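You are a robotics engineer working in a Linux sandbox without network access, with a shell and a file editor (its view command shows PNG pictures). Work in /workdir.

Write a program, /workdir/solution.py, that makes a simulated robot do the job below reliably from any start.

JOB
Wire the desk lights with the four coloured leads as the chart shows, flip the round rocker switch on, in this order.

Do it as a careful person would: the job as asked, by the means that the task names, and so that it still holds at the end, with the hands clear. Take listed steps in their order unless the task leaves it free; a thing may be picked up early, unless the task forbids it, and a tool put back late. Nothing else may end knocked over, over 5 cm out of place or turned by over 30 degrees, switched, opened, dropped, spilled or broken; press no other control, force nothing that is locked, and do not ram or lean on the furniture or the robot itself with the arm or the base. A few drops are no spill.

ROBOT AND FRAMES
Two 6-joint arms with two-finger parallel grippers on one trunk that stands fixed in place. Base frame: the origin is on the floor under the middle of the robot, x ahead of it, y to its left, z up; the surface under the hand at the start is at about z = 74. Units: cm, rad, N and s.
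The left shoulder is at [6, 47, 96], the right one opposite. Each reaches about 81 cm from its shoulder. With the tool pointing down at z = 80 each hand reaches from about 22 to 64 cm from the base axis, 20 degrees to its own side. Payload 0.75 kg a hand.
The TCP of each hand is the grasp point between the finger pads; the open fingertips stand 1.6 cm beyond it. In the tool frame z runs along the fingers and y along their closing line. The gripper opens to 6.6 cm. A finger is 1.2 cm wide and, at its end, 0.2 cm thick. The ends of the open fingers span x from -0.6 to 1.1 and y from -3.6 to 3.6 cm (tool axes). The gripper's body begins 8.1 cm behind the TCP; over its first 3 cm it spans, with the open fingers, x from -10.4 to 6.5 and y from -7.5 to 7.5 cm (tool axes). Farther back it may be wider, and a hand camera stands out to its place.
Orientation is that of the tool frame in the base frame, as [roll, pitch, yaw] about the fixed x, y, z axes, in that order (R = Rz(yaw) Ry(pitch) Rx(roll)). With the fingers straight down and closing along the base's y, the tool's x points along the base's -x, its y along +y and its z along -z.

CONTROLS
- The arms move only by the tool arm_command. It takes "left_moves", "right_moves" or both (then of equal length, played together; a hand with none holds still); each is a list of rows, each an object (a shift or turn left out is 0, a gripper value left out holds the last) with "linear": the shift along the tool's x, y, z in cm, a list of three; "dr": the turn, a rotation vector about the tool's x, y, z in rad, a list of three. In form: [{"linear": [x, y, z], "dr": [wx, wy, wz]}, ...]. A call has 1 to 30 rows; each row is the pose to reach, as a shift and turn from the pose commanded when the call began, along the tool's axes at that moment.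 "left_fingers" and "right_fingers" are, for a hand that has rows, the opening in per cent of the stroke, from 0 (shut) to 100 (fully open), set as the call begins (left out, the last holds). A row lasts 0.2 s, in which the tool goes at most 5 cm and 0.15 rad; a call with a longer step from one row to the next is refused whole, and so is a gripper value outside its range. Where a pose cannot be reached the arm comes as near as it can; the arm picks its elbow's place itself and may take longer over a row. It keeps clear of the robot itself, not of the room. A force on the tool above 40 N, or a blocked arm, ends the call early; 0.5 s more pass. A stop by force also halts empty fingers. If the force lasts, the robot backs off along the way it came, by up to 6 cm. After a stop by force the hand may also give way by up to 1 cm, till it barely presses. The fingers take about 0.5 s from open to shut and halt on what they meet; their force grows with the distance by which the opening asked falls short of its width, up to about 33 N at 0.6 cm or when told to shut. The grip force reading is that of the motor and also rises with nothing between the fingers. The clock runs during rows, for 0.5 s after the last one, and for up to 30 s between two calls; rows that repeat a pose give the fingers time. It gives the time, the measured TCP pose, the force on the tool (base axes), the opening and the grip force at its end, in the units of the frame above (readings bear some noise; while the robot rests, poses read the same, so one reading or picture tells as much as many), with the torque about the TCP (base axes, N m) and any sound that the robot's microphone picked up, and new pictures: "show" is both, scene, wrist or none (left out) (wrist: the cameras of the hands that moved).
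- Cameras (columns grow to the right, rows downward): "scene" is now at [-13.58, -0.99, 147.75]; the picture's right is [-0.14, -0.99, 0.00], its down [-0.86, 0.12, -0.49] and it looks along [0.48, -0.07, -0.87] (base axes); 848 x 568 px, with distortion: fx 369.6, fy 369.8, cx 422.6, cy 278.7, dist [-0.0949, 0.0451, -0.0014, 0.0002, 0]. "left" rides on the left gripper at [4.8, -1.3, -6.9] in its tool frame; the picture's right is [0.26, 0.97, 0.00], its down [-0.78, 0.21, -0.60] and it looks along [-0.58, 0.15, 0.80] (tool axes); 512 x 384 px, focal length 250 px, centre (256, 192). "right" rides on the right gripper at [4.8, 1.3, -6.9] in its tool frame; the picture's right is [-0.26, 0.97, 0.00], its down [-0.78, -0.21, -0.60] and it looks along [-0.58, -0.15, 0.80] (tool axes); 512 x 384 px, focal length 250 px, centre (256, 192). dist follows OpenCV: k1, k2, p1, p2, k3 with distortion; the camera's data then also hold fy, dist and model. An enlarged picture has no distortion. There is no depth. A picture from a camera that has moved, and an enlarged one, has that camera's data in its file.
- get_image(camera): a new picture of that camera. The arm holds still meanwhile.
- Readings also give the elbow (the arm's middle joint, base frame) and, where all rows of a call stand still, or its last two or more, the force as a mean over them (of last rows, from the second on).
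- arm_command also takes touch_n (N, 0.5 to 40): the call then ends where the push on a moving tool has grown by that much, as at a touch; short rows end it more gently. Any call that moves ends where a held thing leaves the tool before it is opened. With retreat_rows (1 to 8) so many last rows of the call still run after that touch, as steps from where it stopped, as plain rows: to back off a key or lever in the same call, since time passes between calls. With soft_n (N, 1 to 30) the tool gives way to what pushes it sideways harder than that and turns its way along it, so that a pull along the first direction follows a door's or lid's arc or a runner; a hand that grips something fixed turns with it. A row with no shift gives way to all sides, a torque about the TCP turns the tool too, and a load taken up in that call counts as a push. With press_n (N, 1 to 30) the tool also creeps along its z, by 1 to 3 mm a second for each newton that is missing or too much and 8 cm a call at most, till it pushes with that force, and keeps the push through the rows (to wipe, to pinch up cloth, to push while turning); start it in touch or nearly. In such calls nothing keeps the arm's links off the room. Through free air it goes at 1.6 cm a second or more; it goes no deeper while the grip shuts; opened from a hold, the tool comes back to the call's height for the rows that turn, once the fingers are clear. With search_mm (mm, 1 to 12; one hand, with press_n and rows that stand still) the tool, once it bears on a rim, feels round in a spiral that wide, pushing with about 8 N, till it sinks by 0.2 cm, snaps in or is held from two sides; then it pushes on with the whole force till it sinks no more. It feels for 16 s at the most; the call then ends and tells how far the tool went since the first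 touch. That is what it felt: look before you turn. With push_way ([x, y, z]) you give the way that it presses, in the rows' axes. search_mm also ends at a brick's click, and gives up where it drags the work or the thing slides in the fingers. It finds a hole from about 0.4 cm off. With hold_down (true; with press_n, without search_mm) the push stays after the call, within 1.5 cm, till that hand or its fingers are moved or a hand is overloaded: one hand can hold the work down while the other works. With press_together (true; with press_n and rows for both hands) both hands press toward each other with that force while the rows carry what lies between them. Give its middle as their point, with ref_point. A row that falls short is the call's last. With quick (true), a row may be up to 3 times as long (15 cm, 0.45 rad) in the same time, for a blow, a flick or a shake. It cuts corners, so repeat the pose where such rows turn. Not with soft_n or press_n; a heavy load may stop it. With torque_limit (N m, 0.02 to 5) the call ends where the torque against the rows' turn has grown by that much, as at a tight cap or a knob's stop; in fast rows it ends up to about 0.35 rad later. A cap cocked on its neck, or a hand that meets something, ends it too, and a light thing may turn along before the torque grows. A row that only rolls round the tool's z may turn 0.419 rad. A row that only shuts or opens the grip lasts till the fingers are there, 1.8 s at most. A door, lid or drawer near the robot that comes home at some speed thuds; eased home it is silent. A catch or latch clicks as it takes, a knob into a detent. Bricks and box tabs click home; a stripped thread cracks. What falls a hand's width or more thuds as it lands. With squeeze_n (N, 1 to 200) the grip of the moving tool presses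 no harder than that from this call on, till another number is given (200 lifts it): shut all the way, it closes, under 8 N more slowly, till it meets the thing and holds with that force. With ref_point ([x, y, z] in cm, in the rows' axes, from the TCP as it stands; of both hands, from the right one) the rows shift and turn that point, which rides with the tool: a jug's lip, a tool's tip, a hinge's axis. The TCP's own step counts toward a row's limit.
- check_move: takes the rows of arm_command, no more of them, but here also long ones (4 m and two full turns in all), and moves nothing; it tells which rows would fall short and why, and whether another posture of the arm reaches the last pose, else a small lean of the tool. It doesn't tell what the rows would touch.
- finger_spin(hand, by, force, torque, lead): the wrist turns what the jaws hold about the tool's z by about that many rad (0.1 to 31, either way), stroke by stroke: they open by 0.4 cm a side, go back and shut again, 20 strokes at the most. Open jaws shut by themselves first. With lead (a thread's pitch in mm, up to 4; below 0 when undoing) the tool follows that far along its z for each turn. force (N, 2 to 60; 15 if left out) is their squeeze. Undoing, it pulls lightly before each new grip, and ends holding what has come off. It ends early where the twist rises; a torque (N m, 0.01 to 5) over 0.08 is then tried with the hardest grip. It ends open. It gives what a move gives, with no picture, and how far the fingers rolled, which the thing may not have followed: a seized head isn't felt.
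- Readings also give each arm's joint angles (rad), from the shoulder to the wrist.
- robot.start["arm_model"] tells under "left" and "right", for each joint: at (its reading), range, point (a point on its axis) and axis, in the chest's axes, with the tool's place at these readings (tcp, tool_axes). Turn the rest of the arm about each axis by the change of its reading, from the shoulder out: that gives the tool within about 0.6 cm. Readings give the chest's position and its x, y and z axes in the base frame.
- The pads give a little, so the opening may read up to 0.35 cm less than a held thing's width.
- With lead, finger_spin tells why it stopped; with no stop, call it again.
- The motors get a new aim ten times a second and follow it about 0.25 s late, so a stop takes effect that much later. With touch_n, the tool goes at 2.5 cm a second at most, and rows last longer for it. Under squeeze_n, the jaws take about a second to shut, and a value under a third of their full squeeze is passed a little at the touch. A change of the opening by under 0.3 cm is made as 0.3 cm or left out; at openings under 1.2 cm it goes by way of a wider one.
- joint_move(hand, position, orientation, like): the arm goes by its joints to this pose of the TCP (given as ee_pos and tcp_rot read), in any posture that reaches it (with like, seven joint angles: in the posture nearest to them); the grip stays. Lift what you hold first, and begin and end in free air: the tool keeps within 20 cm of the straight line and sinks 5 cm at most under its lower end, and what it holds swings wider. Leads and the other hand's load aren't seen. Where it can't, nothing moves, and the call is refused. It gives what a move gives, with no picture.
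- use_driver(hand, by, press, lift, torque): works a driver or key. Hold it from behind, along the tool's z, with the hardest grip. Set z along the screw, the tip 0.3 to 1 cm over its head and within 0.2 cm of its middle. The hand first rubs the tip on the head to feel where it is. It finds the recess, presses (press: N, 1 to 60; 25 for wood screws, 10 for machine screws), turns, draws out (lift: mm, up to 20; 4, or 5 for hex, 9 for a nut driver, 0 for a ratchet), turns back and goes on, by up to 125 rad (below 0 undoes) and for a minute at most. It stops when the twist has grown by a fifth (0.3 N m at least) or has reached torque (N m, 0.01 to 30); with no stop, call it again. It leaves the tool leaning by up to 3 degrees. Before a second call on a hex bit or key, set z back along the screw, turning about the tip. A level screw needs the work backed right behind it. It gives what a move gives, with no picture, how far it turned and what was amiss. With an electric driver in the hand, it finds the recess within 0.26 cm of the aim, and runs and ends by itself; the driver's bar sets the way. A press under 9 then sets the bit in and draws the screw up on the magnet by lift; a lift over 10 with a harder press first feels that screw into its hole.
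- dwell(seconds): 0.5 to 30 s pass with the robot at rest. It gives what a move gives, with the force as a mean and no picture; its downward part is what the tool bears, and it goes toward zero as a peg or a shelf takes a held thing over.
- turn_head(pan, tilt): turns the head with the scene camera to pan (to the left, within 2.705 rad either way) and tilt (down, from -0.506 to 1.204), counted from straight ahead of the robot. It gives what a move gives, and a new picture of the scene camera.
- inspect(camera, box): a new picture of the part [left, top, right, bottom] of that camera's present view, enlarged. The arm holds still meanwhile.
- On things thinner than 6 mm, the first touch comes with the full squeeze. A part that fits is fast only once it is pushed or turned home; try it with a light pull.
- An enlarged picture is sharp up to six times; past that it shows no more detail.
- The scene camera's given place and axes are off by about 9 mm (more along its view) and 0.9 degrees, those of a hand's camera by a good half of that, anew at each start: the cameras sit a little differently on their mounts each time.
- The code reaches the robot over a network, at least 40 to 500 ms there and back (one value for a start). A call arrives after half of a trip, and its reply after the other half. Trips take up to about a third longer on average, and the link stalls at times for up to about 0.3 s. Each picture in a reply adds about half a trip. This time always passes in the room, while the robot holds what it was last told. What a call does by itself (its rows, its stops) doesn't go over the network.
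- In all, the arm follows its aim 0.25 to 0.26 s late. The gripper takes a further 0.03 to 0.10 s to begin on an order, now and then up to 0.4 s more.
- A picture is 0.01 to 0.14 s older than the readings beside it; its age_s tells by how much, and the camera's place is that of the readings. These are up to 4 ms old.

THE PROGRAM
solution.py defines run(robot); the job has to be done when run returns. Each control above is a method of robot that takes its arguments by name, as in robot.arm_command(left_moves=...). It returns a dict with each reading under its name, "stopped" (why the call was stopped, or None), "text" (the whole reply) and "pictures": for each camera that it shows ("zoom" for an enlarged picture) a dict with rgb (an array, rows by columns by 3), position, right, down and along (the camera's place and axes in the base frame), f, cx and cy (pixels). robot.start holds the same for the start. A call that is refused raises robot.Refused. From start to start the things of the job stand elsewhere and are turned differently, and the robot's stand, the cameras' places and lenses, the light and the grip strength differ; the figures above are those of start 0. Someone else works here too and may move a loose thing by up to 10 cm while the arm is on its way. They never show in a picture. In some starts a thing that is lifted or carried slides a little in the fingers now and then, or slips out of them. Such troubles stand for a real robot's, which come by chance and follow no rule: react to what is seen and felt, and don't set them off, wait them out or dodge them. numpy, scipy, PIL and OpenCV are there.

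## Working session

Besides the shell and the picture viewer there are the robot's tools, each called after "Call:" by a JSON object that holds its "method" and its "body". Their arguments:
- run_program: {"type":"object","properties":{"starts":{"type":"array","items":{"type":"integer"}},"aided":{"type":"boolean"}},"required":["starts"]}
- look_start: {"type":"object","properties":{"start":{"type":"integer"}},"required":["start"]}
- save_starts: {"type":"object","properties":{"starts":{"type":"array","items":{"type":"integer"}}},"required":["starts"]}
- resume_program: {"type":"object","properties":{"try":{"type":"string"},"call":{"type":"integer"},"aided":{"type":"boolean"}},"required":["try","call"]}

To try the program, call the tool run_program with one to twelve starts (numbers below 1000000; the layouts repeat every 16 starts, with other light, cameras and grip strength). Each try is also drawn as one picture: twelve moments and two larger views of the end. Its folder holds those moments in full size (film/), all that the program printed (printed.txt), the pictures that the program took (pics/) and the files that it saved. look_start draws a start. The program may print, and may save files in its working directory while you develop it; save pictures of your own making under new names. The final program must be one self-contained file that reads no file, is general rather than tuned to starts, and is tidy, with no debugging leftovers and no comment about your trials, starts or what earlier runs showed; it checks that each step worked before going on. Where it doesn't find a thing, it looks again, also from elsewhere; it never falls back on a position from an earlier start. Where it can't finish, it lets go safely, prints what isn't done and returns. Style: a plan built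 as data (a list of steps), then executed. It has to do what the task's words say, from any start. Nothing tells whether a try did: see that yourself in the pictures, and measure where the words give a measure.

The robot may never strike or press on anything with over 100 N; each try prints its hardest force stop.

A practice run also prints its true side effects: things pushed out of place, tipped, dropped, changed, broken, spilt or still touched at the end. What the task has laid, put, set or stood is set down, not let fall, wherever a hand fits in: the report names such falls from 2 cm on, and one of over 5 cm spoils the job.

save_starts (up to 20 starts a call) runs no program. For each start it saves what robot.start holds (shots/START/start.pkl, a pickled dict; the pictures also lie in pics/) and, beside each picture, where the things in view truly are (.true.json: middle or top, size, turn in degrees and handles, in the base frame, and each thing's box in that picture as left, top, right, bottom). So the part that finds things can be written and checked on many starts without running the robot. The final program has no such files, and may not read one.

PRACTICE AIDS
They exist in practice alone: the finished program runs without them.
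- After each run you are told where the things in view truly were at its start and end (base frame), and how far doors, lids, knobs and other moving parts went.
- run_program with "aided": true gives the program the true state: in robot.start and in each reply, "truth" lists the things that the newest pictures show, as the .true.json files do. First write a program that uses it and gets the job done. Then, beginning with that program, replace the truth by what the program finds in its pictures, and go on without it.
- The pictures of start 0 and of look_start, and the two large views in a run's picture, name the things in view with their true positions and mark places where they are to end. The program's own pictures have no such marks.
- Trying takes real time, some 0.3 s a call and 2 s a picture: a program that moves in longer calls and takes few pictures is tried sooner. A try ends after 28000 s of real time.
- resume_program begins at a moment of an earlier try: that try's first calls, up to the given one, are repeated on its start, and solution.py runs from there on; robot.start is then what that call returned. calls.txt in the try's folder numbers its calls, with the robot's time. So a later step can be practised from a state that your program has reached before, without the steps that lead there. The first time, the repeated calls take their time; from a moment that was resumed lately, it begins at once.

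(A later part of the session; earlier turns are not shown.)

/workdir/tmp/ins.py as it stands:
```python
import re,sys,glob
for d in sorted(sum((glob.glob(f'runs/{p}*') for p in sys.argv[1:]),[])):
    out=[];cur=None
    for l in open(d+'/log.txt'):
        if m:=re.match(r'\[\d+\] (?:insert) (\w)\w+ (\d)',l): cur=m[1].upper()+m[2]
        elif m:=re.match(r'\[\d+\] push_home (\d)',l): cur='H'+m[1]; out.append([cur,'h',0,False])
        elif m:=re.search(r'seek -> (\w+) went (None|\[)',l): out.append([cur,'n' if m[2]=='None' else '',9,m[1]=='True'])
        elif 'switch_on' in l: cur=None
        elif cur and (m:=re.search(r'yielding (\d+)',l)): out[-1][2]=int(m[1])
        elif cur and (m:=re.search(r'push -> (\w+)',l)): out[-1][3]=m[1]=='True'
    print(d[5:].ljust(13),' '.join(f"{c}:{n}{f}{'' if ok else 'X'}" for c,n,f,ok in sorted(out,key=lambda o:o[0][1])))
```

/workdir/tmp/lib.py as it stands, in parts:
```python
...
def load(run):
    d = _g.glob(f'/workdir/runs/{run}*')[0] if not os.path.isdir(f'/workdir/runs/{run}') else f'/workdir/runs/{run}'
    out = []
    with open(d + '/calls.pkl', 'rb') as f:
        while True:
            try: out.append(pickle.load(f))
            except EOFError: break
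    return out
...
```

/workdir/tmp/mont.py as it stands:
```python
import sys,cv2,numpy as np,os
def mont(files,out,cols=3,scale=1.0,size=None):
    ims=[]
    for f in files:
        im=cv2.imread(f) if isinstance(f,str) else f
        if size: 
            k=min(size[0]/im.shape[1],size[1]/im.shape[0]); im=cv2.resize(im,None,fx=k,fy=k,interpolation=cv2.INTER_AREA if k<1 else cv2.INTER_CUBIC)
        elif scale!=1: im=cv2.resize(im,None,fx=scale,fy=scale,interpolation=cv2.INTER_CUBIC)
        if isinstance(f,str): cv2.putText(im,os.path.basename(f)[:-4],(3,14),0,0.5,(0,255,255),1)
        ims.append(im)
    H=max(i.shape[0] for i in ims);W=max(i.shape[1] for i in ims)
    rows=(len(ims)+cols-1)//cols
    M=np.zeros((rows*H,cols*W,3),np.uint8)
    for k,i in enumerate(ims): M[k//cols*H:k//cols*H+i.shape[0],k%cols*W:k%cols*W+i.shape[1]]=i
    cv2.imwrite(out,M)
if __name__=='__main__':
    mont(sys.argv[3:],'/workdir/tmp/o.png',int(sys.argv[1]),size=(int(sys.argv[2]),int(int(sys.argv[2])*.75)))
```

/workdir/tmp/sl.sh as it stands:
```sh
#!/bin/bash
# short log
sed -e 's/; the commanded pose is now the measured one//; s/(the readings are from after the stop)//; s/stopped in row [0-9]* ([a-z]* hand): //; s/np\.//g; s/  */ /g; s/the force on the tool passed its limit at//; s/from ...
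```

Call:
{"method": "run_program", "body": {"starts": [48,49,51,52,53,55,56,58,60,62,66,70]}}

```text
start 48: the program ran to its end; ended at 628 s after 331 calls; force stops 0; side effects: none; picture: runs/025_start48/film.png
truly, at the start (base frame, cm): blue lead middle [29.4, -4.5, 74.3]; blue plug middle [41.8, -1.4, 74.7], turned -92.0 degrees; blue plug middle [41.8, -7.9, 74.7], turned -91.0 degrees; red lead middle [30.3, 8.9, 74.3]; red plug middle [41.3, 15.6, 74.7], turned -73.0 degrees; red plug middle [43.1, 9.4, 74.7], turned -73.0 degrees; green lead middle [27.5, -23.7, 74.3]; green plug middle [40.2, -24.6, 74.7], turned -108.0 degrees; green plug middle [38.2, -30.7, 74.7], turned -108.0 degrees; yellow lead middle [29.9, 36.5, 74.3]; yellow plug middle [41.9, 32.4, 74.7], turned -123.0 degrees; yellow plug middle [38.4, 27.0, 74.7], turned -123.0 degrees; round rocker switch middle [51.8, 1.5, 79.0], turned to -10.0 degrees (shut -10.0, open 10.0); wiring chart middle [65.2, -1.4, 87.3], turned -91.0 degrees
truly, at the end (base frame, cm): blue lead middle [33.9, 31.1, 74.8]; blue plug middle [46.4, 37.0, 76.4], turned -90.0 degrees; blue plug middle [46.5, 23.8, 76.4], turned -90.0 degrees; red lead middle [35.2, -17.2, 74.9]; red plug middle [46.4, -1.8, 76.4], turned -89.0 degrees; red plug middle [46.4, -32.0, 76.5], turned -91.0 degrees; green lead middle [35.9, 1.7, 75.6]; green plug middle [46.5, -15.5, 76.4], turned -90.0 degrees; green plug middle [46.5, 14.2, 76.4], turned 90.0 degrees; yellow lead middle [34.0, 12.5, 74.9]; yellow plug middle [46.5, 19.0, 76.4], turned -90.0 degrees; yellow plug middle [46.4, 4.7, 76.4], turned -90.0 degrees; round rocker switch middle [51.8, 1.4, 79.0], turned to 10.0 degrees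 (shut -10.0, open 10.0); hinge tub middle [59.5, 60.0, 77.4], turned -90.0 degrees; try square middle [67.6, 43.6, 74.7], turned -85.0 degrees
truly, parts that move: round rocker switch turns from -10 (shut) to 10 (open) degrees: -10 at the start, -10 to 10 on the way, 10 at the end
The lights are wired and switched on.
real 1066

start 49: the program ran to its end; ended at 803 s after 387 calls; force stops 0; side effects: none; picture: runs/025_start49/film.png
truly, at the start (base frame, cm): blue lead middle [34.2, -19.9, 74.3]; blue plug middle [44.0, -12.3, 74.8], turned -64.0 degrees; blue plug middle [46.9, -17.1, 74.7], turned -65.0 degrees; red lead middle [34.4, -7.3, 74.3]; red plug middle [44.4, 0.9, 74.7], turned -67.0 degrees; red plug middle [46.8, -4.9, 74.7], turned -68.0 degrees; green lead middle [30.8, -38.7, 74.3]; green plug middle [40.8, -30.8, 74.7], turned -66.0 degrees; green plug middle [43.4, -36.7, 74.7], turned -66.0 degrees; yellow lead middle [30.6, 21.2, 74.3]; yellow plug middle [43.2, 23.2, 74.7], turned -96.0 degrees; yellow plug middle [42.6, 16.8, 74.7], turned -96.0 degrees; round rocker switch middle [56.8, -8.5, 79.0], turned to -10.0 degrees (shut -10.0, open 10.0); wiring chart middle [70.1, -3.5, 87.3], turned -90.0 degrees
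truly, at the end (base frame, cm): blue lead middle [39.2, 21.8, 74.8]; blue plug middle [51.5, 27.0, 76.4], turned -90.0 degrees; blue plug middle [51.5, 13.8, 76.5], turned -90.0 degrees; red lead middle [40.0, -27.2, 75.1]; red plug middle [51.5, -11.8, 76.4], turned -89.0 degrees; red plug middle [51.4, -42.0, 76.5], turned -91.0 degrees; green lead middle [40.9, -8.3, 75.2]; green plug middle [51.5, -25.5, 76.4], turned -90.0 degrees; green plug middle [51.4, 4.3, 76.4], turned 88.0 degrees; yellow lead middle [44.3, 2.4, 75.6]; yellow plug middle [51.5, -5.3, 76.4], turned 89.0 degrees; yellow plug middle [51.4, 8.9, 76.4], turned -89.0 degrees; round rocker switch middle [56.8, -8.6, 79.0], turned to 10.0 degrees (shut -10.0, open 10.0); baluster middle [17.5, 73.7, 79.2], turned -90.0 degrees; baluster middle [17.5, 77.7, 79.2], turned -90.0 degrees; hinge tub middle [64.5, 50.0, 77.4], turned -90.0 degrees
truly, parts that move: round rocker switch turns from -10 (shut) to 10 (open) degrees: -10 at the start, -10 to 10 on the way, 10 at the end
Trying to wire the green lead: the green plug sits askew in the fingers
The lights are wired and switched on.
real 1363

start 51: the program ran to its end; ended at 695 s after 330 calls; force stops 0; side effects: none; picture: runs/025_start51/film.png
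truly, at the start (base frame, cm): blue lead middle [28.5, -5.5, 74.3]; blue plug middle [41.3, -4.6, 74.7], turned -101.0 degrees; blue plug middle [40.1, -10.9, 74.7], turned -101.0 degrees; red lead middle [29.8, 6.5, 74.3]; red plug middle [38.9, 15.5, 74.7], turned -60.0 degrees; red plug middle [42.1, 9.9, 74.7], turned -59.0 degrees; green lead middle [26.5, -24.8, 74.3]; green plug middle [38.3, -19.8, 74.7], turned -82.0 degrees; green plug middle [39.2, -26.1, 74.7], turned -82.0 degrees; yellow lead middle [25.9, 31.1, 74.3]; yellow plug middle [38.7, 31.1, 74.7], turned -104.0 degrees; yellow plug middle [37.1, 24.9, 74.7], turned -104.0 degrees; round rocker switch middle [51.8, 1.6, 79.0], turned to -10.0 degrees (shut -10.0, open 10.0); wiring chart middle [65.1, 6.5, 87.3], turned -90.0 degrees
truly, at the end (base frame, cm): blue lead middle [34.2, 31.7, 76.6]; blue plug middle [46.5, 23.8, 76.4], turned -90.0 degrees; blue plug middle [46.5, 37.0, 76.4], turned 90.0 degrees; red lead middle [35.2, -17.2, 75.2]; red plug middle [46.4, -32.0, 76.5], turned 89.0 degrees; red plug middle [46.5, -1.7, 76.4], turned 91.0 degrees; green lead middle [36.0, 1.8, 75.5]; green plug middle [46.5, -15.5, 76.4], turned -90.0 degrees; green plug middle [46.5, 14.2, 76.4], turned 90.0 degrees; yellow lead middle [34.3, 9.4, 76.0]; yellow plug middle [46.5, 4.7, 76.4], turned 90.0 degrees; yellow plug middle [46.4, 19.0, 76.3], turned -90.0 degrees; round rocker switch middle [51.8, 1.4, 79.0], turned to 10.0 degrees (shut -10.0, open 10.0); hinge tub middle [59.5, 60.0, 77.4], turned -90.0 degrees; try square middle [67.6, 43.6, 74.7], turned -85.0 degrees
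truly, parts that move: round rocker switch turns from -10 (shut) to 10 (open) degrees: -10 at the start, -10 to 10 on the way, 10 at the end
The lights are wired and switched on.
real 1107

start 52: the program ran to its end; ended at 801 s after 383 calls; force stops 0; side effects: none; picture: runs/025_start52/film.png
truly, at the start (base frame, cm): blue lead middle [33.6, -22.4, 74.3]; blue plug middle [42.3, -12.9, 74.7], turned -57.0 degrees; blue plug middle [45.7, -18.3, 74.7], turned -57.0 degrees; red lead middle [33.0, 7.0, 74.3]; red plug middle [45.7, 6.5, 74.7], turned -105.0 degrees; red plug middle [44.0, 0.3, 74.7], turned -106.0 degrees; green lead middle [27.2, -30.1, 74.3]; green plug middle [38.0, -22.7, 74.7], turned -68.0 degrees; green plug middle [39.8, -28.8, 74.7], turned -71.0 degrees; yellow lead middle [27.4, 17.7, 74.3]; yellow plug middle [39.9, 21.6, 74.7], turned -87.0 degrees; yellow plug middle [39.5, 15.0, 74.7], turned -82.0 degrees; round rocker switch middle [56.8, -3.4, 79.0], turned to -10.0 degrees (shut -10.0, open 10.0)
truly, at the end (base frame, cm): blue lead middle [39.0, 25.0, 75.0]; blue plug middle [51.5, 18.8, 76.4], turned 90.0 degrees; blue plug middle [51.5, 32.0, 76.4], turned 90.0 degrees; red lead middle [41.2, -24.5, 75.3]; red plug middle [51.5, -37.0, 76.4], turned 89.0 degrees; red plug middle [51.5, -6.7, 76.3], turned -89.0 degrees; green lead middle [41.0, -3.2, 75.7]; green plug middle [51.5, -20.5, 76.4], turned -90.0 degrees; green plug middle [51.5, 9.2, 76.5], turned 90.0 degrees; yellow lead middle [39.0, 7.6, 75.0]; yellow plug middle [51.5, 14.0, 76.4], turned -90.0 degrees; yellow plug middle [51.5, -0.3, 76.5], turned -90.0 degrees; round rocker switch middle [56.8, -3.6, 79.0],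 turned to 10.0 degrees (shut -10.0, open 10.0); baluster middle [17.5, 78.7, 79.2], turned -90.0 degrees; hinge tub middle [64.5, 55.0, 77.4], turned -90.0 degrees
truly, parts that move: round rocker switch turns from -10 (shut) to 10 (open) degrees: -10 at the start, -10 to 10 on the way, 10 at the end
The lights are wired and switched on.
real 1335

start 53: the program ran to its end; ended at 693 s after 370 calls; force stops 0; side effects: none; picture: runs/025_start53/film.png
truly, at the start (base frame, cm): blue lead middle [32.6, -24.8, 74.3]; blue plug middle [40.8, -14.9, 74.7], turned -54.0 degrees; blue plug middle [44.5, -20.1, 74.7], turned -54.0 degrees; red lead middle [33.8, 8.5, 74.3]; red plug middle [46.7, 13.2, 74.7], turned -102.0 degrees; red plug middle [45.4, 6.9, 74.7], turned -102.0 degrees; green lead middle [26.1, -33.5, 74.2]; green plug middle [38.9, -33.6, 74.7], turned -106.0 degrees; green plug middle [37.3, -39.8, 74.7], turned -105.0 degrees; yellow lead middle [29.3, 22.5, 74.3]; yellow plug middle [42.0, 21.0, 74.7], turned -111.0 degrees; yellow plug middle [39.7, 15.0, 74.7], turned -111.0 degrees; round rocker switch middle [56.8, -8.5, 79.0], turned to -10.0 degrees (shut -10.0, open 10.0); wiring chart middle [70.5, -1.8, 87.3], turned -88.0 degrees
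truly, at the end (base frame, cm): blue lead middle [39.3, 22.1, 75.2]; blue plug middle [51.5, 13.8, 76.4], turned 90.0 degrees; blue plug middle [51.5, 27.0, 76.4], turned 90.0 degrees; red lead middle [40.5, -27.9, 75.6]; red plug middle [51.5, -11.7, 76.4], turned 91.0 degrees; red plug middle [51.5, -42.0, 76.4], turned -90.0 degrees; green lead middle [40.3, -9.2, 75.5]; green plug middle [51.5, -25.5, 76.4], turned -90.0 degrees; green plug middle [51.4, 4.2, 76.5], turned -143.0 degrees; yellow lead middle [39.1, 2.8, 74.9]; yellow plug middle [51.5, 9.0, 76.4], turned -92.0 degrees; yellow plug middle [51.4, -5.3, 76.4], turned -91.0 degrees; round rocker switch middle [56.8, -8.6, 79.0], turned to 10.0 degrees (shut -10.0, open 10.0); baluster middle [17.5, 73.7, 79.2], turned -90.0 degrees; baluster middle [17.5, 77.7, 79.2], turned -90.0 degrees; hinge tub middle [64.5, 50.0, 77.4], turned -90.0 degrees
truly, parts that move: round rocker switch turns from -10 (shut) to 10 (open) degrees: -10 at the start, -10 to 10 on the way, 10 at the end
The lights are wired and switched on.
real 1199

start 55: the program ran to its end; ended at 631 s after 357 calls; force stops 0; side effects: none; picture: runs/025_start55/film.png
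truly, at the start (base frame, cm): blue lead middle [28.7, -6.6, 74.3]; blue plug middle [41.1, -3.3, 74.7], turned -88.0 degrees; blue plug middle [41.3, -9.6, 74.7], turned -94.0 degrees; red lead middle [31.6, -2.1, 74.4]; red plug middle [39.7, 7.2, 74.7], turned -58.0 degrees; red plug middle [44.6, 1.9, 74.7], turned -60.0 degrees; green lead middle [30.7, -18.1, 74.3]; green plug middle [43.5, -18.4, 74.7], turned -104.0 degrees; green plug middle [41.8, -24.6, 74.7], turned -105.0 degrees; yellow lead middle [36.5, 16.2, 74.3]; yellow plug middle [49.0, 19.1, 74.7], turned -91.0 degrees; yellow plug middle [48.8, 12.7, 74.7], turned -91.0 degrees; round rocker switch middle [56.8, -3.5, 79.0], turned to -10.0 degrees (shut -10.0, open 10.0)
truly, at the end (base frame, cm): blue lead middle [38.9, 24.7, 74.9]; blue plug middle [51.4, 32.0, 76.3], turned -90.0 degrees; blue plug middle [51.5, 18.8, 76.5], turned -90.0 degrees; red lead middle [40.6, -23.9, 74.9]; red plug middle [51.4, -37.0, 76.4], turned 89.0 degrees; red plug middle [51.5, -6.7, 76.4], turned -89.0 degrees; green lead middle [40.2, -5.9, 75.0]; green plug middle [51.5, 9.2, 76.4], turned -91.0 degrees; green plug middle [51.5, -20.5, 76.4], turned -91.0 degrees; yellow lead middle [39.5, 3.4, 76.2]; yellow plug middle [51.5, -0.3, 76.5], turned 90.0 degrees; yellow plug middle [51.4, 14.0, 76.4], turned -90.0 degrees; round rocker switch middle [56.8, -3.6, 79.0], turned to 10.0 degrees (shut -10.0, open 10.0); baluster middle [17.5, 78.7, 79.2], turned -90.0 degrees; hinge tub middle [64.5, 55.0, 77.4], turned -90.0 degrees
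truly, parts that move: round rocker switch turns from -10 (shut) to 10 (open) degrees: -10 at the start, -10 to 10 on the way, 10 at the end
The lights are wired and switched on.
real 1105

start 56: the program ran to its end; ended at 793 s after 343 calls; force stops 0; side effects: none; picture: runs/025_start56/film.png
truly, at the start (base frame, cm): blue lead middle [29.2, -3.3, 74.5]; blue plug middle [42.6, -3.5, 74.7], turned -101.0 degrees; blue plug middle [40.0, -9.1, 74.7], turned -108.0 degrees; red lead middle [30.4, 7.3, 74.3]; red plug middle [42.4, 12.2, 74.7], turned -85.0 degrees; red plug middle [42.8, 5.8, 74.7], turned -85.0 degrees; green lead middle [29.8, -16.6, 74.3]; green plug middle [42.5, -17.4, 74.7], turned -108.0 degrees; green plug middle [40.6, -23.4, 74.7], turned -108.0 degrees; yellow lead middle [31.1, 21.4, 74.4]; yellow plug middle [43.6, 23.9, 74.7], turned -91.0 degrees; yellow plug middle [43.5, 17.8, 74.7], turned -94.0 degrees; round rocker switch middle [51.8, 1.5, 79.0], turned to -10.0 degrees (shut -10.0, open 10.0); wiring chart middle [65.1, 6.5, 87.3], turned -90.0 degrees; try square middle [67.6, 43.6, 74.7], turned -85.0 degrees; hinge tub middle [59.5, 60.0, 77.4], turned -90.0 degrees
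truly, at the end (base frame, cm): blue lead middle [34.1, 32.1, 76.8]; blue plug middle [46.4, 23.8, 76.5], turned -90.0 degrees; blue plug middle [46.4, 37.0, 76.4], turned 90.0 degrees; red lead middle [39.2, -18.6, 75.1]; red plug middle [46.5, -32.0, 76.5], turned -91.0 degrees; red plug middle [46.4, -1.8, 76.3], turned -88.0 degrees; green lead middle [35.1, -1.2, 74.9]; green plug middle [46.4, 14.1, 76.4], turned -88.0 degrees; green plug middle [46.5, -15.5, 76.4], turned -91.0 degrees; yellow lead middle [34.2, 9.8, 76.5]; yellow plug middle [46.4, 4.7, 76.4], turned 90.0 degrees; yellow plug middle [46.5, 19.0, 76.4], turned -90.0 degrees; round rocker switch middle [51.8, 1.4, 79.0], turned to 10.0 degrees (shut -10.0, open 10.0); hinge tub middle [59.5, 60.0, 77.4], turned -90.0 degrees; try square middle [67.6, 43.6, 74.7], turned -85.0 degrees
truly, parts that move: round rocker switch turns from -10 (shut) to 10 (open) degrees: -10 at the start, -10 to 10 on the way, 10 at the end
The lights are wired and switched on.
real 1208

start 58: the program ran to its end; ended at 689 s after 367 calls; force stops 0; side effects: none; picture: runs/025_start58/film.png
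truly, at the start (base frame, cm): blue lead middle [27.5, -4.1, 74.3]; blue plug middle [37.9, 3.3, 74.7], turned -69.0 degrees; blue plug middle [40.2, -2.7, 74.7], turned -69.0 degrees; red lead middle [30.8, 4.0, 74.6]; red plug middle [40.1, 14.0, 74.7], turned -56.0 degrees; red plug middle [43.7, 8.6, 74.7], turned -56.0 degrees; green lead middle [29.0, -32.1, 74.3]; green plug middle [39.1, -24.3, 74.7], turned -67.0 degrees; green plug middle [41.6, -30.2, 74.7], turned -67.0 degrees; yellow lead middle [26.1, 21.9, 74.3]; yellow plug middle [37.3, 28.1, 74.7], turned -75.0 degrees; yellow plug middle [38.9, 21.9, 74.7], turned -75.0 degrees; round rocker switch middle [51.8, 1.6, 79.0], turned to -10.0 degrees (shut -10.0, open 10.0)
truly, at the end (base frame, cm): blue lead middle [34.3, 31.4, 74.8]; blue plug middle [46.4, 37.0, 76.4], turned -89.0 degrees; blue plug middle [46.4, 23.8, 76.4], turned -90.0 degrees; red lead middle [34.7, -17.3, 75.2]; red plug middle [46.4, -1.7, 76.3], turned -89.0 degrees; red plug middle [46.5, -32.0, 76.5], turned -91.0 degrees; green lead middle [35.9, 1.8, 75.7]; green plug middle [46.5, -15.5, 76.5], turned -90.0 degrees; green plug middle [46.5, 14.2, 76.5], turned 89.0 degrees; yellow lead middle [34.0, 12.9, 74.9]; yellow plug middle [46.5, 19.0, 76.4], turned -90.0 degrees; yellow plug middle [46.5, 4.7, 76.3], turned -90.0 degrees; round rocker switch middle [51.8, 1.4, 79.0], turned to 10.0 degrees (shut -10.0, open 10.0); hinge tub middle [59.5, 60.0, 77.4], turned -90.0 degrees; try square middle [67.6, 43.6, 74.7], turned -85.0 degrees
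truly, parts that move: round rocker switch turns from -10 (shut) to 10 (open) degrees: -10 at the start, -10 to 10 on the way, 10 at the end
The lights are wired and switched on.
real 1179

start 60: the program ran to its end; ended at 990 s after 438 calls; force stops 0; side effects: none; picture: runs/025_start60/film.png
truly, at the start (base frame, cm): blue lead middle [31.3, -19.4, 74.3]; blue plug middle [39.3, -9.4, 74.7], turned -52.0 degrees; blue plug middle [43.1, -14.5, 74.7], turned -53.0 degrees; red lead middle [26.6, 20.4, 74.4]; red plug middle [38.0, 15.8, 74.7], turned -126.0 degrees; red plug middle [35.9, 11.5, 74.7], turned -123.0 degrees; green lead middle [31.3, -16.0, 74.4]; green plug middle [43.3, -20.0, 74.8], turned -121.0 degrees; green plug middle [40.2, -25.5, 74.7], turned -130.0 degrees; yellow lead middle [26.7, 19.6, 74.4]; yellow plug middle [35.5, 28.7, 74.7], turned -58.0 degrees; yellow plug middle [38.9, 23.3, 74.7], turned -55.0 degrees; round rocker switch middle [51.8, 1.6, 79.0], turned to -10.0 degrees (shut -10.0, open 10.0); wiring chart middle [65.1, 6.5, 87.3], turned -90.0 degrees
truly, at the end (base frame, cm): blue lead middle [33.9, 28.7, 76.1]; blue plug middle [46.4, 23.8, 76.4], turned 90.0 degrees; blue plug middle [46.5, 37.0, 76.4], turned -90.0 degrees; red lead middle [38.0, -17.3, 76.8]; red plug middle [46.3, -32.0, 76.4], turned -90.0 degrees; red plug middle [46.4, -1.7, 76.4], turned -89.0 degrees; green lead middle [35.1, -1.0, 75.1]; green plug middle [46.4, 14.1, 76.5], turned -89.0 degrees; green plug middle [46.5, -15.5, 76.4], turned -91.0 degrees; yellow lead middle [33.9, 12.5, 74.9]; yellow plug middle [46.5, 19.0, 76.4], turned -90.0 degrees; yellow plug middle [46.5, 4.7, 76.3], turned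 -91.0 degrees; round rocker switch middle [51.8, 1.4, 79.0], turned to 10.0 degrees (shut -10.0, open 10.0); hinge tub middle [59.5, 60.0, 77.4], turned -90.0 degrees; try square middle [67.6, 43.6, 74.7], turned -85.0 degrees
truly, parts that move: round rocker switch turns from -10 (shut) to 10 (open) degrees: -10 at the start, -10 to 10 on the way, 10 at the end
Trying to wire the green lead: stopped in row 16 (right hand): the force on the tool changed by as much as was asked; the commanded pose now lies on t
Trying to wire the green lead: stopped in row 9 (right hand): the force on the tool changed by as much as was asked; the commanded pose now lies on th
Trying to wire the green lead: stopped in row 12 (right hand): the force on the tool changed by as much as was asked; the commanded pose now lies on t
Trying to wire the green lead: the fingers did not close on the green plug alone
The lights are wired and switched on.
real 1656

start 62: the program ran to its end; ended at 1123 s after 486 calls; force stops 1, the hardest at 42 N; side effects: none; picture: runs/025_start62/film.png
truly, at the start (base frame, cm): blue lead middle [33.8, -16.0, 74.3]; blue plug middle [43.5, -11.1, 74.7], turned -72.0 degrees; blue plug middle [46.6, -11.5, 74.7], turned -67.0 degrees; red lead middle [34.4, 1.8, 74.3]; red plug middle [46.0, 7.2, 74.7], turned -79.0 degrees; red plug middle [47.3, 1.1, 74.7], turned -83.0 degrees; green lead middle [32.4, -37.7, 74.3]; green plug middle [42.3, -29.7, 74.7], turned -65.0 degrees; green plug middle [45.0, -35.5, 74.7], turned -65.0 degrees; yellow lead middle [29.5, 27.7, 74.3]; yellow plug middle [42.0, 25.3, 74.7], turned -115.0 degrees; yellow plug middle [39.3, 19.5, 74.7], turned -115.0 degrees; round rocker switch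 middle [56.8, -8.5, 79.0], turned to -10.0 degrees (shut -10.0, open 10.0); wiring chart middle [70.1, -3.5, 87.3], turned -90.0 degrees
truly, at the end (base frame, cm): blue lead middle [39.1, 21.0, 74.8]; blue plug middle [51.4, 27.0, 76.4], turned -90.0 degrees; blue plug middle [51.5, 13.8, 76.4], turned -91.0 degrees; red lead middle [40.8, -29.1, 75.4]; red plug middle [51.5, -42.0, 76.4], turned 89.0 degrees; red plug middle [51.5, -11.7, 76.4], turned -89.0 degrees; green lead middle [40.9, -8.4, 75.7]; green plug middle [51.4, -25.5, 76.4], turned -90.0 degrees; green plug middle [51.5, 4.2, 76.5], turned 90.0 degrees; yellow lead middle [39.0, 2.6, 74.9]; yellow plug middle [51.5, 9.0, 76.4], turned -90.0 degrees; yellow plug middle [51.4, -5.3, 76.4], turned -90.0 degrees; round rocker switch middle [56.8, -8.6, 79.0], turned to 10.0 degrees (shut -10.0, open 10.0); baluster middle [17.5, 73.7, 79.2], turned -90.0 degrees; hinge tub middle [64.5, 50.0, 77.4], turned -90.0 degrees; baluster middle [17.5, 77.7, 79.2], turned -90.0 degrees
truly, parts that move: round rocker switch turns from -10 (shut) to 10 (open) degrees: -10 at the start, -10 to 10 on the way, 10 at the end
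Trying to wire the blue lead: the plug did not snap in
The lights are wired and switched on.
real 1827

start 66: the program ran to its end; ended at 819 s after 358 calls; force stops 0; side effects: none; picture: runs/025_start66/film.png
truly, at the start (base frame, cm): blue lead middle [31.7, -11.9, 74.3]; blue plug middle [44.3, -9.7, 74.7], turned -95.0 degrees; blue plug middle [43.8, -16.1, 74.7], turned -95.0 degrees; red lead middle [29.3, 8.0, 74.3]; red plug middle [42.1, 7.9, 74.7], turned -105.0 degrees; red plug middle [40.4, 1.7, 74.7], turned -105.0 degrees; green lead middle [28.6, -36.9, 74.3]; green plug middle [39.8, -30.7, 74.7], turned -76.0 degrees; green plug middle [41.3, -36.9, 74.7], turned -76.0 degrees; yellow lead middle [32.2, 34.3, 74.3]; yellow plug middle [44.4, 30.8, 74.7], turned -120.0 degrees; yellow plug middle [41.2, 25.3, 74.7], turned -120.0 degrees; round rocker switch middle [56.8, -3.4, 79.0], turned to -10.0 degrees (shut -10.0, open 10.0); wiring chart middle [70.1, 1.5, 87.3], turned -90.0 degrees
truly, at the end (base frame, cm): blue lead middle [39.0, 26.4, 74.8]; blue plug middle [51.5, 32.0, 76.4], turned -90.0 degrees; blue plug middle [51.5, 18.8, 76.4], turned -90.0 degrees; red lead middle [40.8, -24.0, 75.5]; red plug middle [51.4, -37.0, 76.4], turned 89.0 degrees; red plug middle [51.5, -6.7, 76.4], turned -89.0 degrees; green lead middle [39.8, -4.8, 75.4]; green plug middle [51.4, 9.1, 76.4], turned -88.0 degrees; green plug middle [51.4, -20.4, 76.4], turned -92.0 degrees; yellow lead middle [39.0, 7.8, 75.1]; yellow plug middle [51.5, 14.0, 76.4], turned -90.0 degrees; yellow plug middle [51.5, -0.3, 76.5], turned -90.0 degrees; round rocker switch middle [56.8, -3.6, 79.0], turned to 10.0 degrees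 (shut -10.0, open 10.0); baluster middle [17.5, 78.7, 79.2], turned -90.0 degrees; hinge tub middle [64.5, 55.0, 77.4], turned -90.0 degrees
truly, parts that move: round rocker switch turns from -10 (shut) to 10 (open) degrees: -10 at the start, -10 to 10 on the way, 10 at the end
The lights are wired and switched on.
real 1238

start 70: the program ran to its end; ended at 628 s after 325 calls; force stops 0; side effects: none; picture: runs/025_start70/film.png
truly, at the start (base frame, cm): blue lead middle [29.0, -6.3, 74.4]; blue plug middle [42.0, -5.5, 74.7], turned -97.0 degrees; blue plug middle [40.5, -12.2, 74.7], turned -108.0 degrees; red lead middle [29.1, 19.8, 74.3]; red plug middle [41.6, 17.1, 74.7], turned -116.0 degrees; red plug middle [38.8, 11.4, 74.7], turned -116.0 degrees; green lead middle [28.7, -17.5, 74.3]; green plug middle [41.4, -18.2, 74.7], turned -108.0 degrees; green plug middle [39.5, -24.3, 74.7], turned -107.0 degrees; yellow lead middle [27.5, 36.9, 74.3]; yellow plug middle [39.8, 33.6, 74.7], turned -119.0 degrees; yellow plug middle [36.7, 28.0, 74.7], turned -119.0 degrees; round rocker switch middle [51.8, 1.5, 79.0], turned to -10.0 degrees (shut -10.0, open 10.0); wiring chart middle [64.8, 4.9, 87.3], turned -90.0 degrees
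truly, at the end (base frame, cm): blue lead middle [34.3, 33.0, 76.4]; blue plug middle [46.4, 23.8, 76.3], turned -90.0 degrees; blue plug middle [46.5, 37.0, 76.4], turned 90.0 degrees; red lead middle [36.7, -17.8, 76.0]; red plug middle [46.5, -1.8, 76.4], turned -88.0 degrees; red plug middle [46.4, -32.0, 76.4], turned 89.0 degrees; green lead middle [36.0, 1.8, 75.5]; green plug middle [46.4, -15.5, 76.4], turned -90.0 degrees; green plug middle [46.5, 14.2, 76.4], turned 90.0 degrees; yellow lead middle [34.0, 12.7, 74.8]; yellow plug middle [46.4, 19.0, 76.4], turned -90.0 degrees; yellow plug middle [46.5, 4.7, 76.4], turned -90.0 degrees; round rocker switch middle [51.8, 1.4, 79.0], turned to 10.0 degrees (shut -10.0, open 10.0); hinge tub middle [59.5, 60.0, 77.4], turned -90.0 degrees; try square middle [67.6, 43.6, 74.7], turned -85.0 degrees
truly, parts that move: round rocker switch turns from -10 (shut) to 10 (open) degrees: -10 at the start, -10 to 10 on the way, 10 at the end
The lights are wired and switched on.
real 1039
```

```bash
cd /workdir && python3 tmp/ins.py 025; grep -c 'thud' runs/025*/log.txt | grep -v ':0'; grep -h 'pop' runs/025*/log.txt; tmp/sl.sh 025_start60 150 | grep -v 'landing\|yielding\|measure\|seek 4\|grip ->' | sed 's/ fit 0\.[0-9]*//g; s/the force on the tool changed by as much as was asked.*/snag/' | tail -n +3 | cut -c1-135
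```

```text
025_start48   L0:14 L1:9 L2:n18 L3:12 L4:12 L5:10 R6:10 R7:16
025_start49   L0:9 L1:n22 L2:14 L3:9 R4:n20 R5:9 R6:n20 R7:9
025_start51   L0:12 L1:14 L2:10 L3:10 L4:14 L5:12 R6:10 R7:9
025_start52   L0:12 L1:10 L2:10 L3:n24 R4:12 R5:9 R6:n20 R7:12
025_start53   L0:10 L1:9 L2:9 L3:10 R4:12 R5:10 R6:10 R7:10
025_start55   L0:10 L1:12 L2:14 L3:12 R4:12 R5:14 R6:n14 R7:10
025_start56   L0:10 L1:9 L2:9 L3:9 L4:10 L5:n16 R6:10 R7:9
025_start58   L0:9 L1:9 L2:10 L3:14 L4:9 L5:n18 R6:n22 R7:n22
025_start60   L0:9 L1:9 L2:10 L3:n9 L4:10 L5:9 R6:n18 R7:10
025_start62   L0:n18 L1:28X L1:28X L1:9 L2:16 L3:12 R4:n12 R5:16 R6:n16 R7:n26
025_start66   L0:n22 L1:9 L2:n18 L3:9 L4:12 R5:12 R6:10 R7:n14
025_start70   L0:9 L1:12 L2:9 L3:n22 L4:9 L5:14 R6:9 R7:10
runs/025_start52/log.txt:1
runs/025_start53/log.txt:1
runs/025_start60/log.txt:1
[66] choose_order -> (('blue', 'red', 'yellow', 'green'), array([ 47.5 , 36.68, 76.2 , 47.69, -32.02,]))
[69] survey -> <blue [39.07 -9.38] 40> <blue [ 42.83 -14.53] 40> gaps {}
[69] pick right <blue [39.07 -9.38] 40> 0.35
[77] hoist right over [ 34.6 -16.15] tail [33.59 7.48]
 [call 80] heard: thud
[80] lay_down right <blue [39.03 -9.38] 0>
[92] survey -> <blue [30.31 1.08] 0> <blue [39.11 -9.1] -40> gaps {}
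[92] pick left <blue [30.31 1.08] 0> 0.17
[101] hoist left over [31.78 0.89] tail [41.09 5.98]
[104] insert left 0
[113] seek -> True went [0.85, 0.05, 0.14] pose [0. 8. 1.] t 259.5
[121] survey -> <blue [39.21 12.12] -70> gaps {0: -0.12}
[121] pick left <blue [39.21 12.12] -70> 0.35
[129] insert left 1
[137] seek -> True went [0.95, 0.07, 0.08] pose [-0. 11. 3.] t 316.2
[145] survey -> gaps {0: -0.13, 1: -0.03}
[148] survey -> <red [35.64 11.31] -30> <red [37.73 15.63] -40> gaps {}
[148] pick left <red [35.64 11.31] -30> 0.35
[156] hoist left over [33.02 15.96] tail [ 33.59 -15.02]
[159] insert left 5
[168] seek -> True went [0.98, 0.02, -0.01] pose [-1. 13. -3.] t 412.5
[176] survey -> <red [30.51 -5.97] 40> gaps {5: -0.11}
[176] pick right <red [30.51 -5.97] 40> 0.26
[184] insert right 7
[192] seek -> False went [0.67, 0.02, 0.02] pose [ 0. 13. -0.] t 458.8
[194] push -> True [0.4, 0.7, -5.0] tip [ 46.16 -32.02]
[202] survey -> gaps {5: -0.11, 7: 0.02}
[205] survey -> <yellow [32.78 26.82] 40> <yellow [38.48 23.09] 40> gaps {}
[205] pick left <yellow [32.78 26.82] 40> 0.35
[214] hoist left over [31.66 18.72] tail [38.09 -0.02]
[217] insert left 2
[226] seek -> False went [0.53, -0.04, 0.02] pose [-0. 17. 3.] t 551.2
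[228] push -> True [-2.7, 0.7, -3.6] tip [46.23 18.72 76.11]
[236] survey -> <yellow [36.89 2.74] -50> gaps {2: -0.03}
[236] pick left <yellow [36.89 2.74] -50> 0.35
[244] insert left 4
[252] seek -> False went [0.71, 0.14, -0.01] pose [-1. 19. 2.] t 599.5
[254] push -> True [-2.7, 5.5, -7.8] tip [46.25 4.42 76.1 ]
[262] survey -> gaps {2: -0.04, 4: -0.03}
[265] survey -> <green [ 39.86 -26.01] -30> <green [40.71 -2.98] 30> gaps {}
[265] pick right <green [ 39.86 -26.01] -30> 0.35
[273] hoist right over [ 33.36 -14.22] tail [39.59 11.98]
 [call 274] STOP snag
Trying to wire the green lead: snag
[274] lay_down right <green [ 37.59 -25.74] 0>
[285] survey -> <green [40.63 -4.23] 50> <green [ 37.89 -25.4] 0> gaps {}
[285] pick right <green [40.63 -4.23] 50> 0.35
[293] hoist right over [ 31.87 -15.7 ] tail [39.59 11.98]
 [call 294] STOP snag
Trying to wire the green lead: snag
[294] lay_down right <green [37.59 -8.06] 0>
[305] survey -> <green [38.12 -7.75] 10> <green [ 38.28 -25.27] -10> gaps {}
[305] pick right <green [ 38.28 -25.27] -10> 0.35
[313] hoist right over [ 32.94 -16.6 ] tail [39.59 11.98]
 [call 314] STOP snag
Trying to wire the green lead: snag
[314] lay_down right <green [ 37.21 -26.06] 0>
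[325] survey -> <green [38.27 -8.35] 50> <green [ 37.72 -25.71] 0> gaps {}
[325] pick right <green [ 37.72 -25.71] 0> 0.35
Trying to wire the green lead: the fingers did not close on the green plug alone
[340] survey -> <green [ 37.97 -26.11] 0> <green [38.27 -8.35] 50> gaps {}
[340] tug green
[357] survey -> <green [ 39.93 -34.81] -10> <green [38.26 -8.46] 50> gaps {}
[357] pick right <green [ 39.93 -34.81] -10> 0.26
[365] hoist right over [ 32.08 -21.54] tail [39.59 11.98]
[368] insert right 6
[378] seek -> False went None pose [ 1. 10. -2.] t 876.1
[384] push -> True [-1.9, -1.1, -4.9] tip [ 46.33 -15.52 76.11]
[392] survey -> <green [35.28 -0.61] 40> gaps {6: -0.15}
[392] pick left <green [35.28 -0.61] 40> 0.35
[401] insert left 3
[410] seek -> True went None pose [ 1. 18. 5.] t 947.2
[418] survey -> gaps {3: -0.02, 6: -0.15}
[421] survey -> gaps {5: -0.06, 7: 0.06, 2: -0.04, 4: -0.03, 3: -0.02, 6: -0.15, 0: -0.15, 1: 0.04}
[421] switch_on 0
 [call 432] heard: click, click
[433] push -> True [-1.0, 2.1, 0.6] tip [51.1 0.24 79.04]
[438] lamps_lit -> 2
The lights are wired and switched on.
```

```bash
cd /workdir && TH=0.003 N=9 python3 tmp/strip.py 025_start60 260 430; python3 - <<'E'
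exec(open('/workdir/tmp/lib.py').read())
c=load('025_start60')
for i in (274,294,314,366):
    r=c[i][2]; print(i, r['right_ee_pos'], r['right_force'], c[i-1][2]['right_force'], len(c[i][1]['right_moves']), round(r['time_s']-c[i-1][2]['time_s'],1))
E
tmp/sl.sh 025_start62 130 | grep -v 'yielding 1[268]\|yielding 2[26]' | sed -n '/insert left 1/,/insert left 0/p' | head -42
```

```text
8
274 [38.67, -25.72, 90.68] [1.8, -2.5, -5.0] [-0.4, 0.0, -2.9] 30 6.8
294 [38.33, -7.98, 91.58] [-1.0, -0.6, -5.0] [-0.3, 0.7, -3.9] 30 7.6
314 [37.56, -26.05, 90.43] [2.3, -1.7, -4.3] [0.0, 1.2, -2.6] 30 6.6
366 [32.47, -23.06, 130.65] [0.0, -1.2, -2.3] [-1.1, 0.1, -4.0] 30 22.2
[182] insert left 1
[185] measure_hold -> [-0.08 0. 1.46] pitch 14.8
[189] seek 4 miss [0.13 0.08 0.08] pose [-0. 15. 0.]
[190] seek -> False went [1.04, 0.47, 0.57] pose [-2. 11. 1.] t 457.0
[190] yielding 10 after [2.1, -1.0, 0.4] tip [51.94 14.02 76.58] pose [-2. 11. 1.]
[192] yielding 14 after [-19.0, 4.9, -1.6] tip [52.03 13.89 76.61] pose [-1. 15. 0.]
[195] yielding 20 after [-25.8, 3.0, 5.4] tip [52.18 13.77 76.41] pose [-1. 17. -1.]
[197] yielding 24 after [-26.0, 1.9, 2.4] tip [52.13 13.8 76.26] pose [-2. 17. -1.]
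[199] yielding 28 after [-27.2, 1.7, 1.2] tip [52.19 13.94 76.25] pose [-2. 17. -1.]
[201] push -> False [-6.2, 4.7, 0.3] tip [52.19 13.44 77.55]
[204] measure_hold -> [-0.4 0. 1.44] pitch 38.4
[208] seek 6 miss [-0. -0.05 -0.11] pose [-0. 38. 0.]
[209] seek -> False went [0.56, -0.16, 0.56] pose [-2. 36. 0.] t 500.9
[209] yielding 10 after [-0.3, -1.4, 1.7] tip [52.52 13.57 76.49] pose [-2. 36. 0.]
[211] yielding 14 after [-13.4, 0.5, -0.1] tip [52.6 13.7 76.15] pose [-1. 38. 0.]
[214] yielding 20 after [-17.6, 0.8, -1.9] tip [52.67 13.42 76.35] pose [-1. 39. -0.]
[216] yielding 24 after [-21.6, 0.6, -1.3] tip [52.72 13.52 76.33] pose [-1. 38. -0.]
[218] yielding 28 after [-31.5, 7.1, 8.0] tip [52.97 13.48 76.47] pose [-0. 39. -0.]
 [call 219] STOP  42 N 
The push ended early:  42 N 
[219] push -> False [-1.3, 0.3, 0.0] tip [52.88 13.58 76.3 ]
Trying to wire the blue lead: the plug did not snap in
[220] lay_down left <blue [42.97 13.58] 0 fit 0.00>
[225] grip -> 4.8 width 4.77 miss [-0.34 0.52 -1.18]
[232] survey -> <blue [43.89 12.52] -40 fit 0.90> gaps {0: 0.0}
[232] pick left <blue [43.89 12.52] -40 fit 0.90> 0.35
[234] landing_for -> <blue [43.92 12.47] -42 fit 0.96> (0, float64(0.35), False_)
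[239] grip -> 0 width 1.27 miss [-0.18 0.13 0. ]
[240] insert left 1
[243] measure_hold -> [0.2 0. 1.5] pitch 20.0
[247] seek 4 miss [ 0.01 -0.03 -0.01] pose [-0. 20. 0.]
[248] seek -> True went [0.91, 0.02, 0.13] pose [-0. 17. 2.] t 580.0
[256] survey -> gaps {0: 0.04, 1: -0.11}
[259] survey -> <red [46.09 7.18] 10 fit 0.89> <red [47.36 1.18] 10 fit 0.86> gaps {}
[259] pick right <red [47.36 1.18] 10 fit 0.86> 0.35
[261] landing_for -> <red [47.42 1.08] 6 fit 0.97> (0, float64(0.0), False_)
[266] grip -> 0 width 1.29 miss [0.06 0.02 0.15]
[267] hoist right over [39.05 2.22] tail [ 46.47 -43.13]
[271] insert right 5
[275] measure_hold -> [ 0.05 -0. 1.06] pitch 19.8
[281] measure_hold -> [ 0.06 -0. 1.05] pitch 19.8
[287] measure_hold -> [ 0.05 -0. 1.07] pitch 19.6
```

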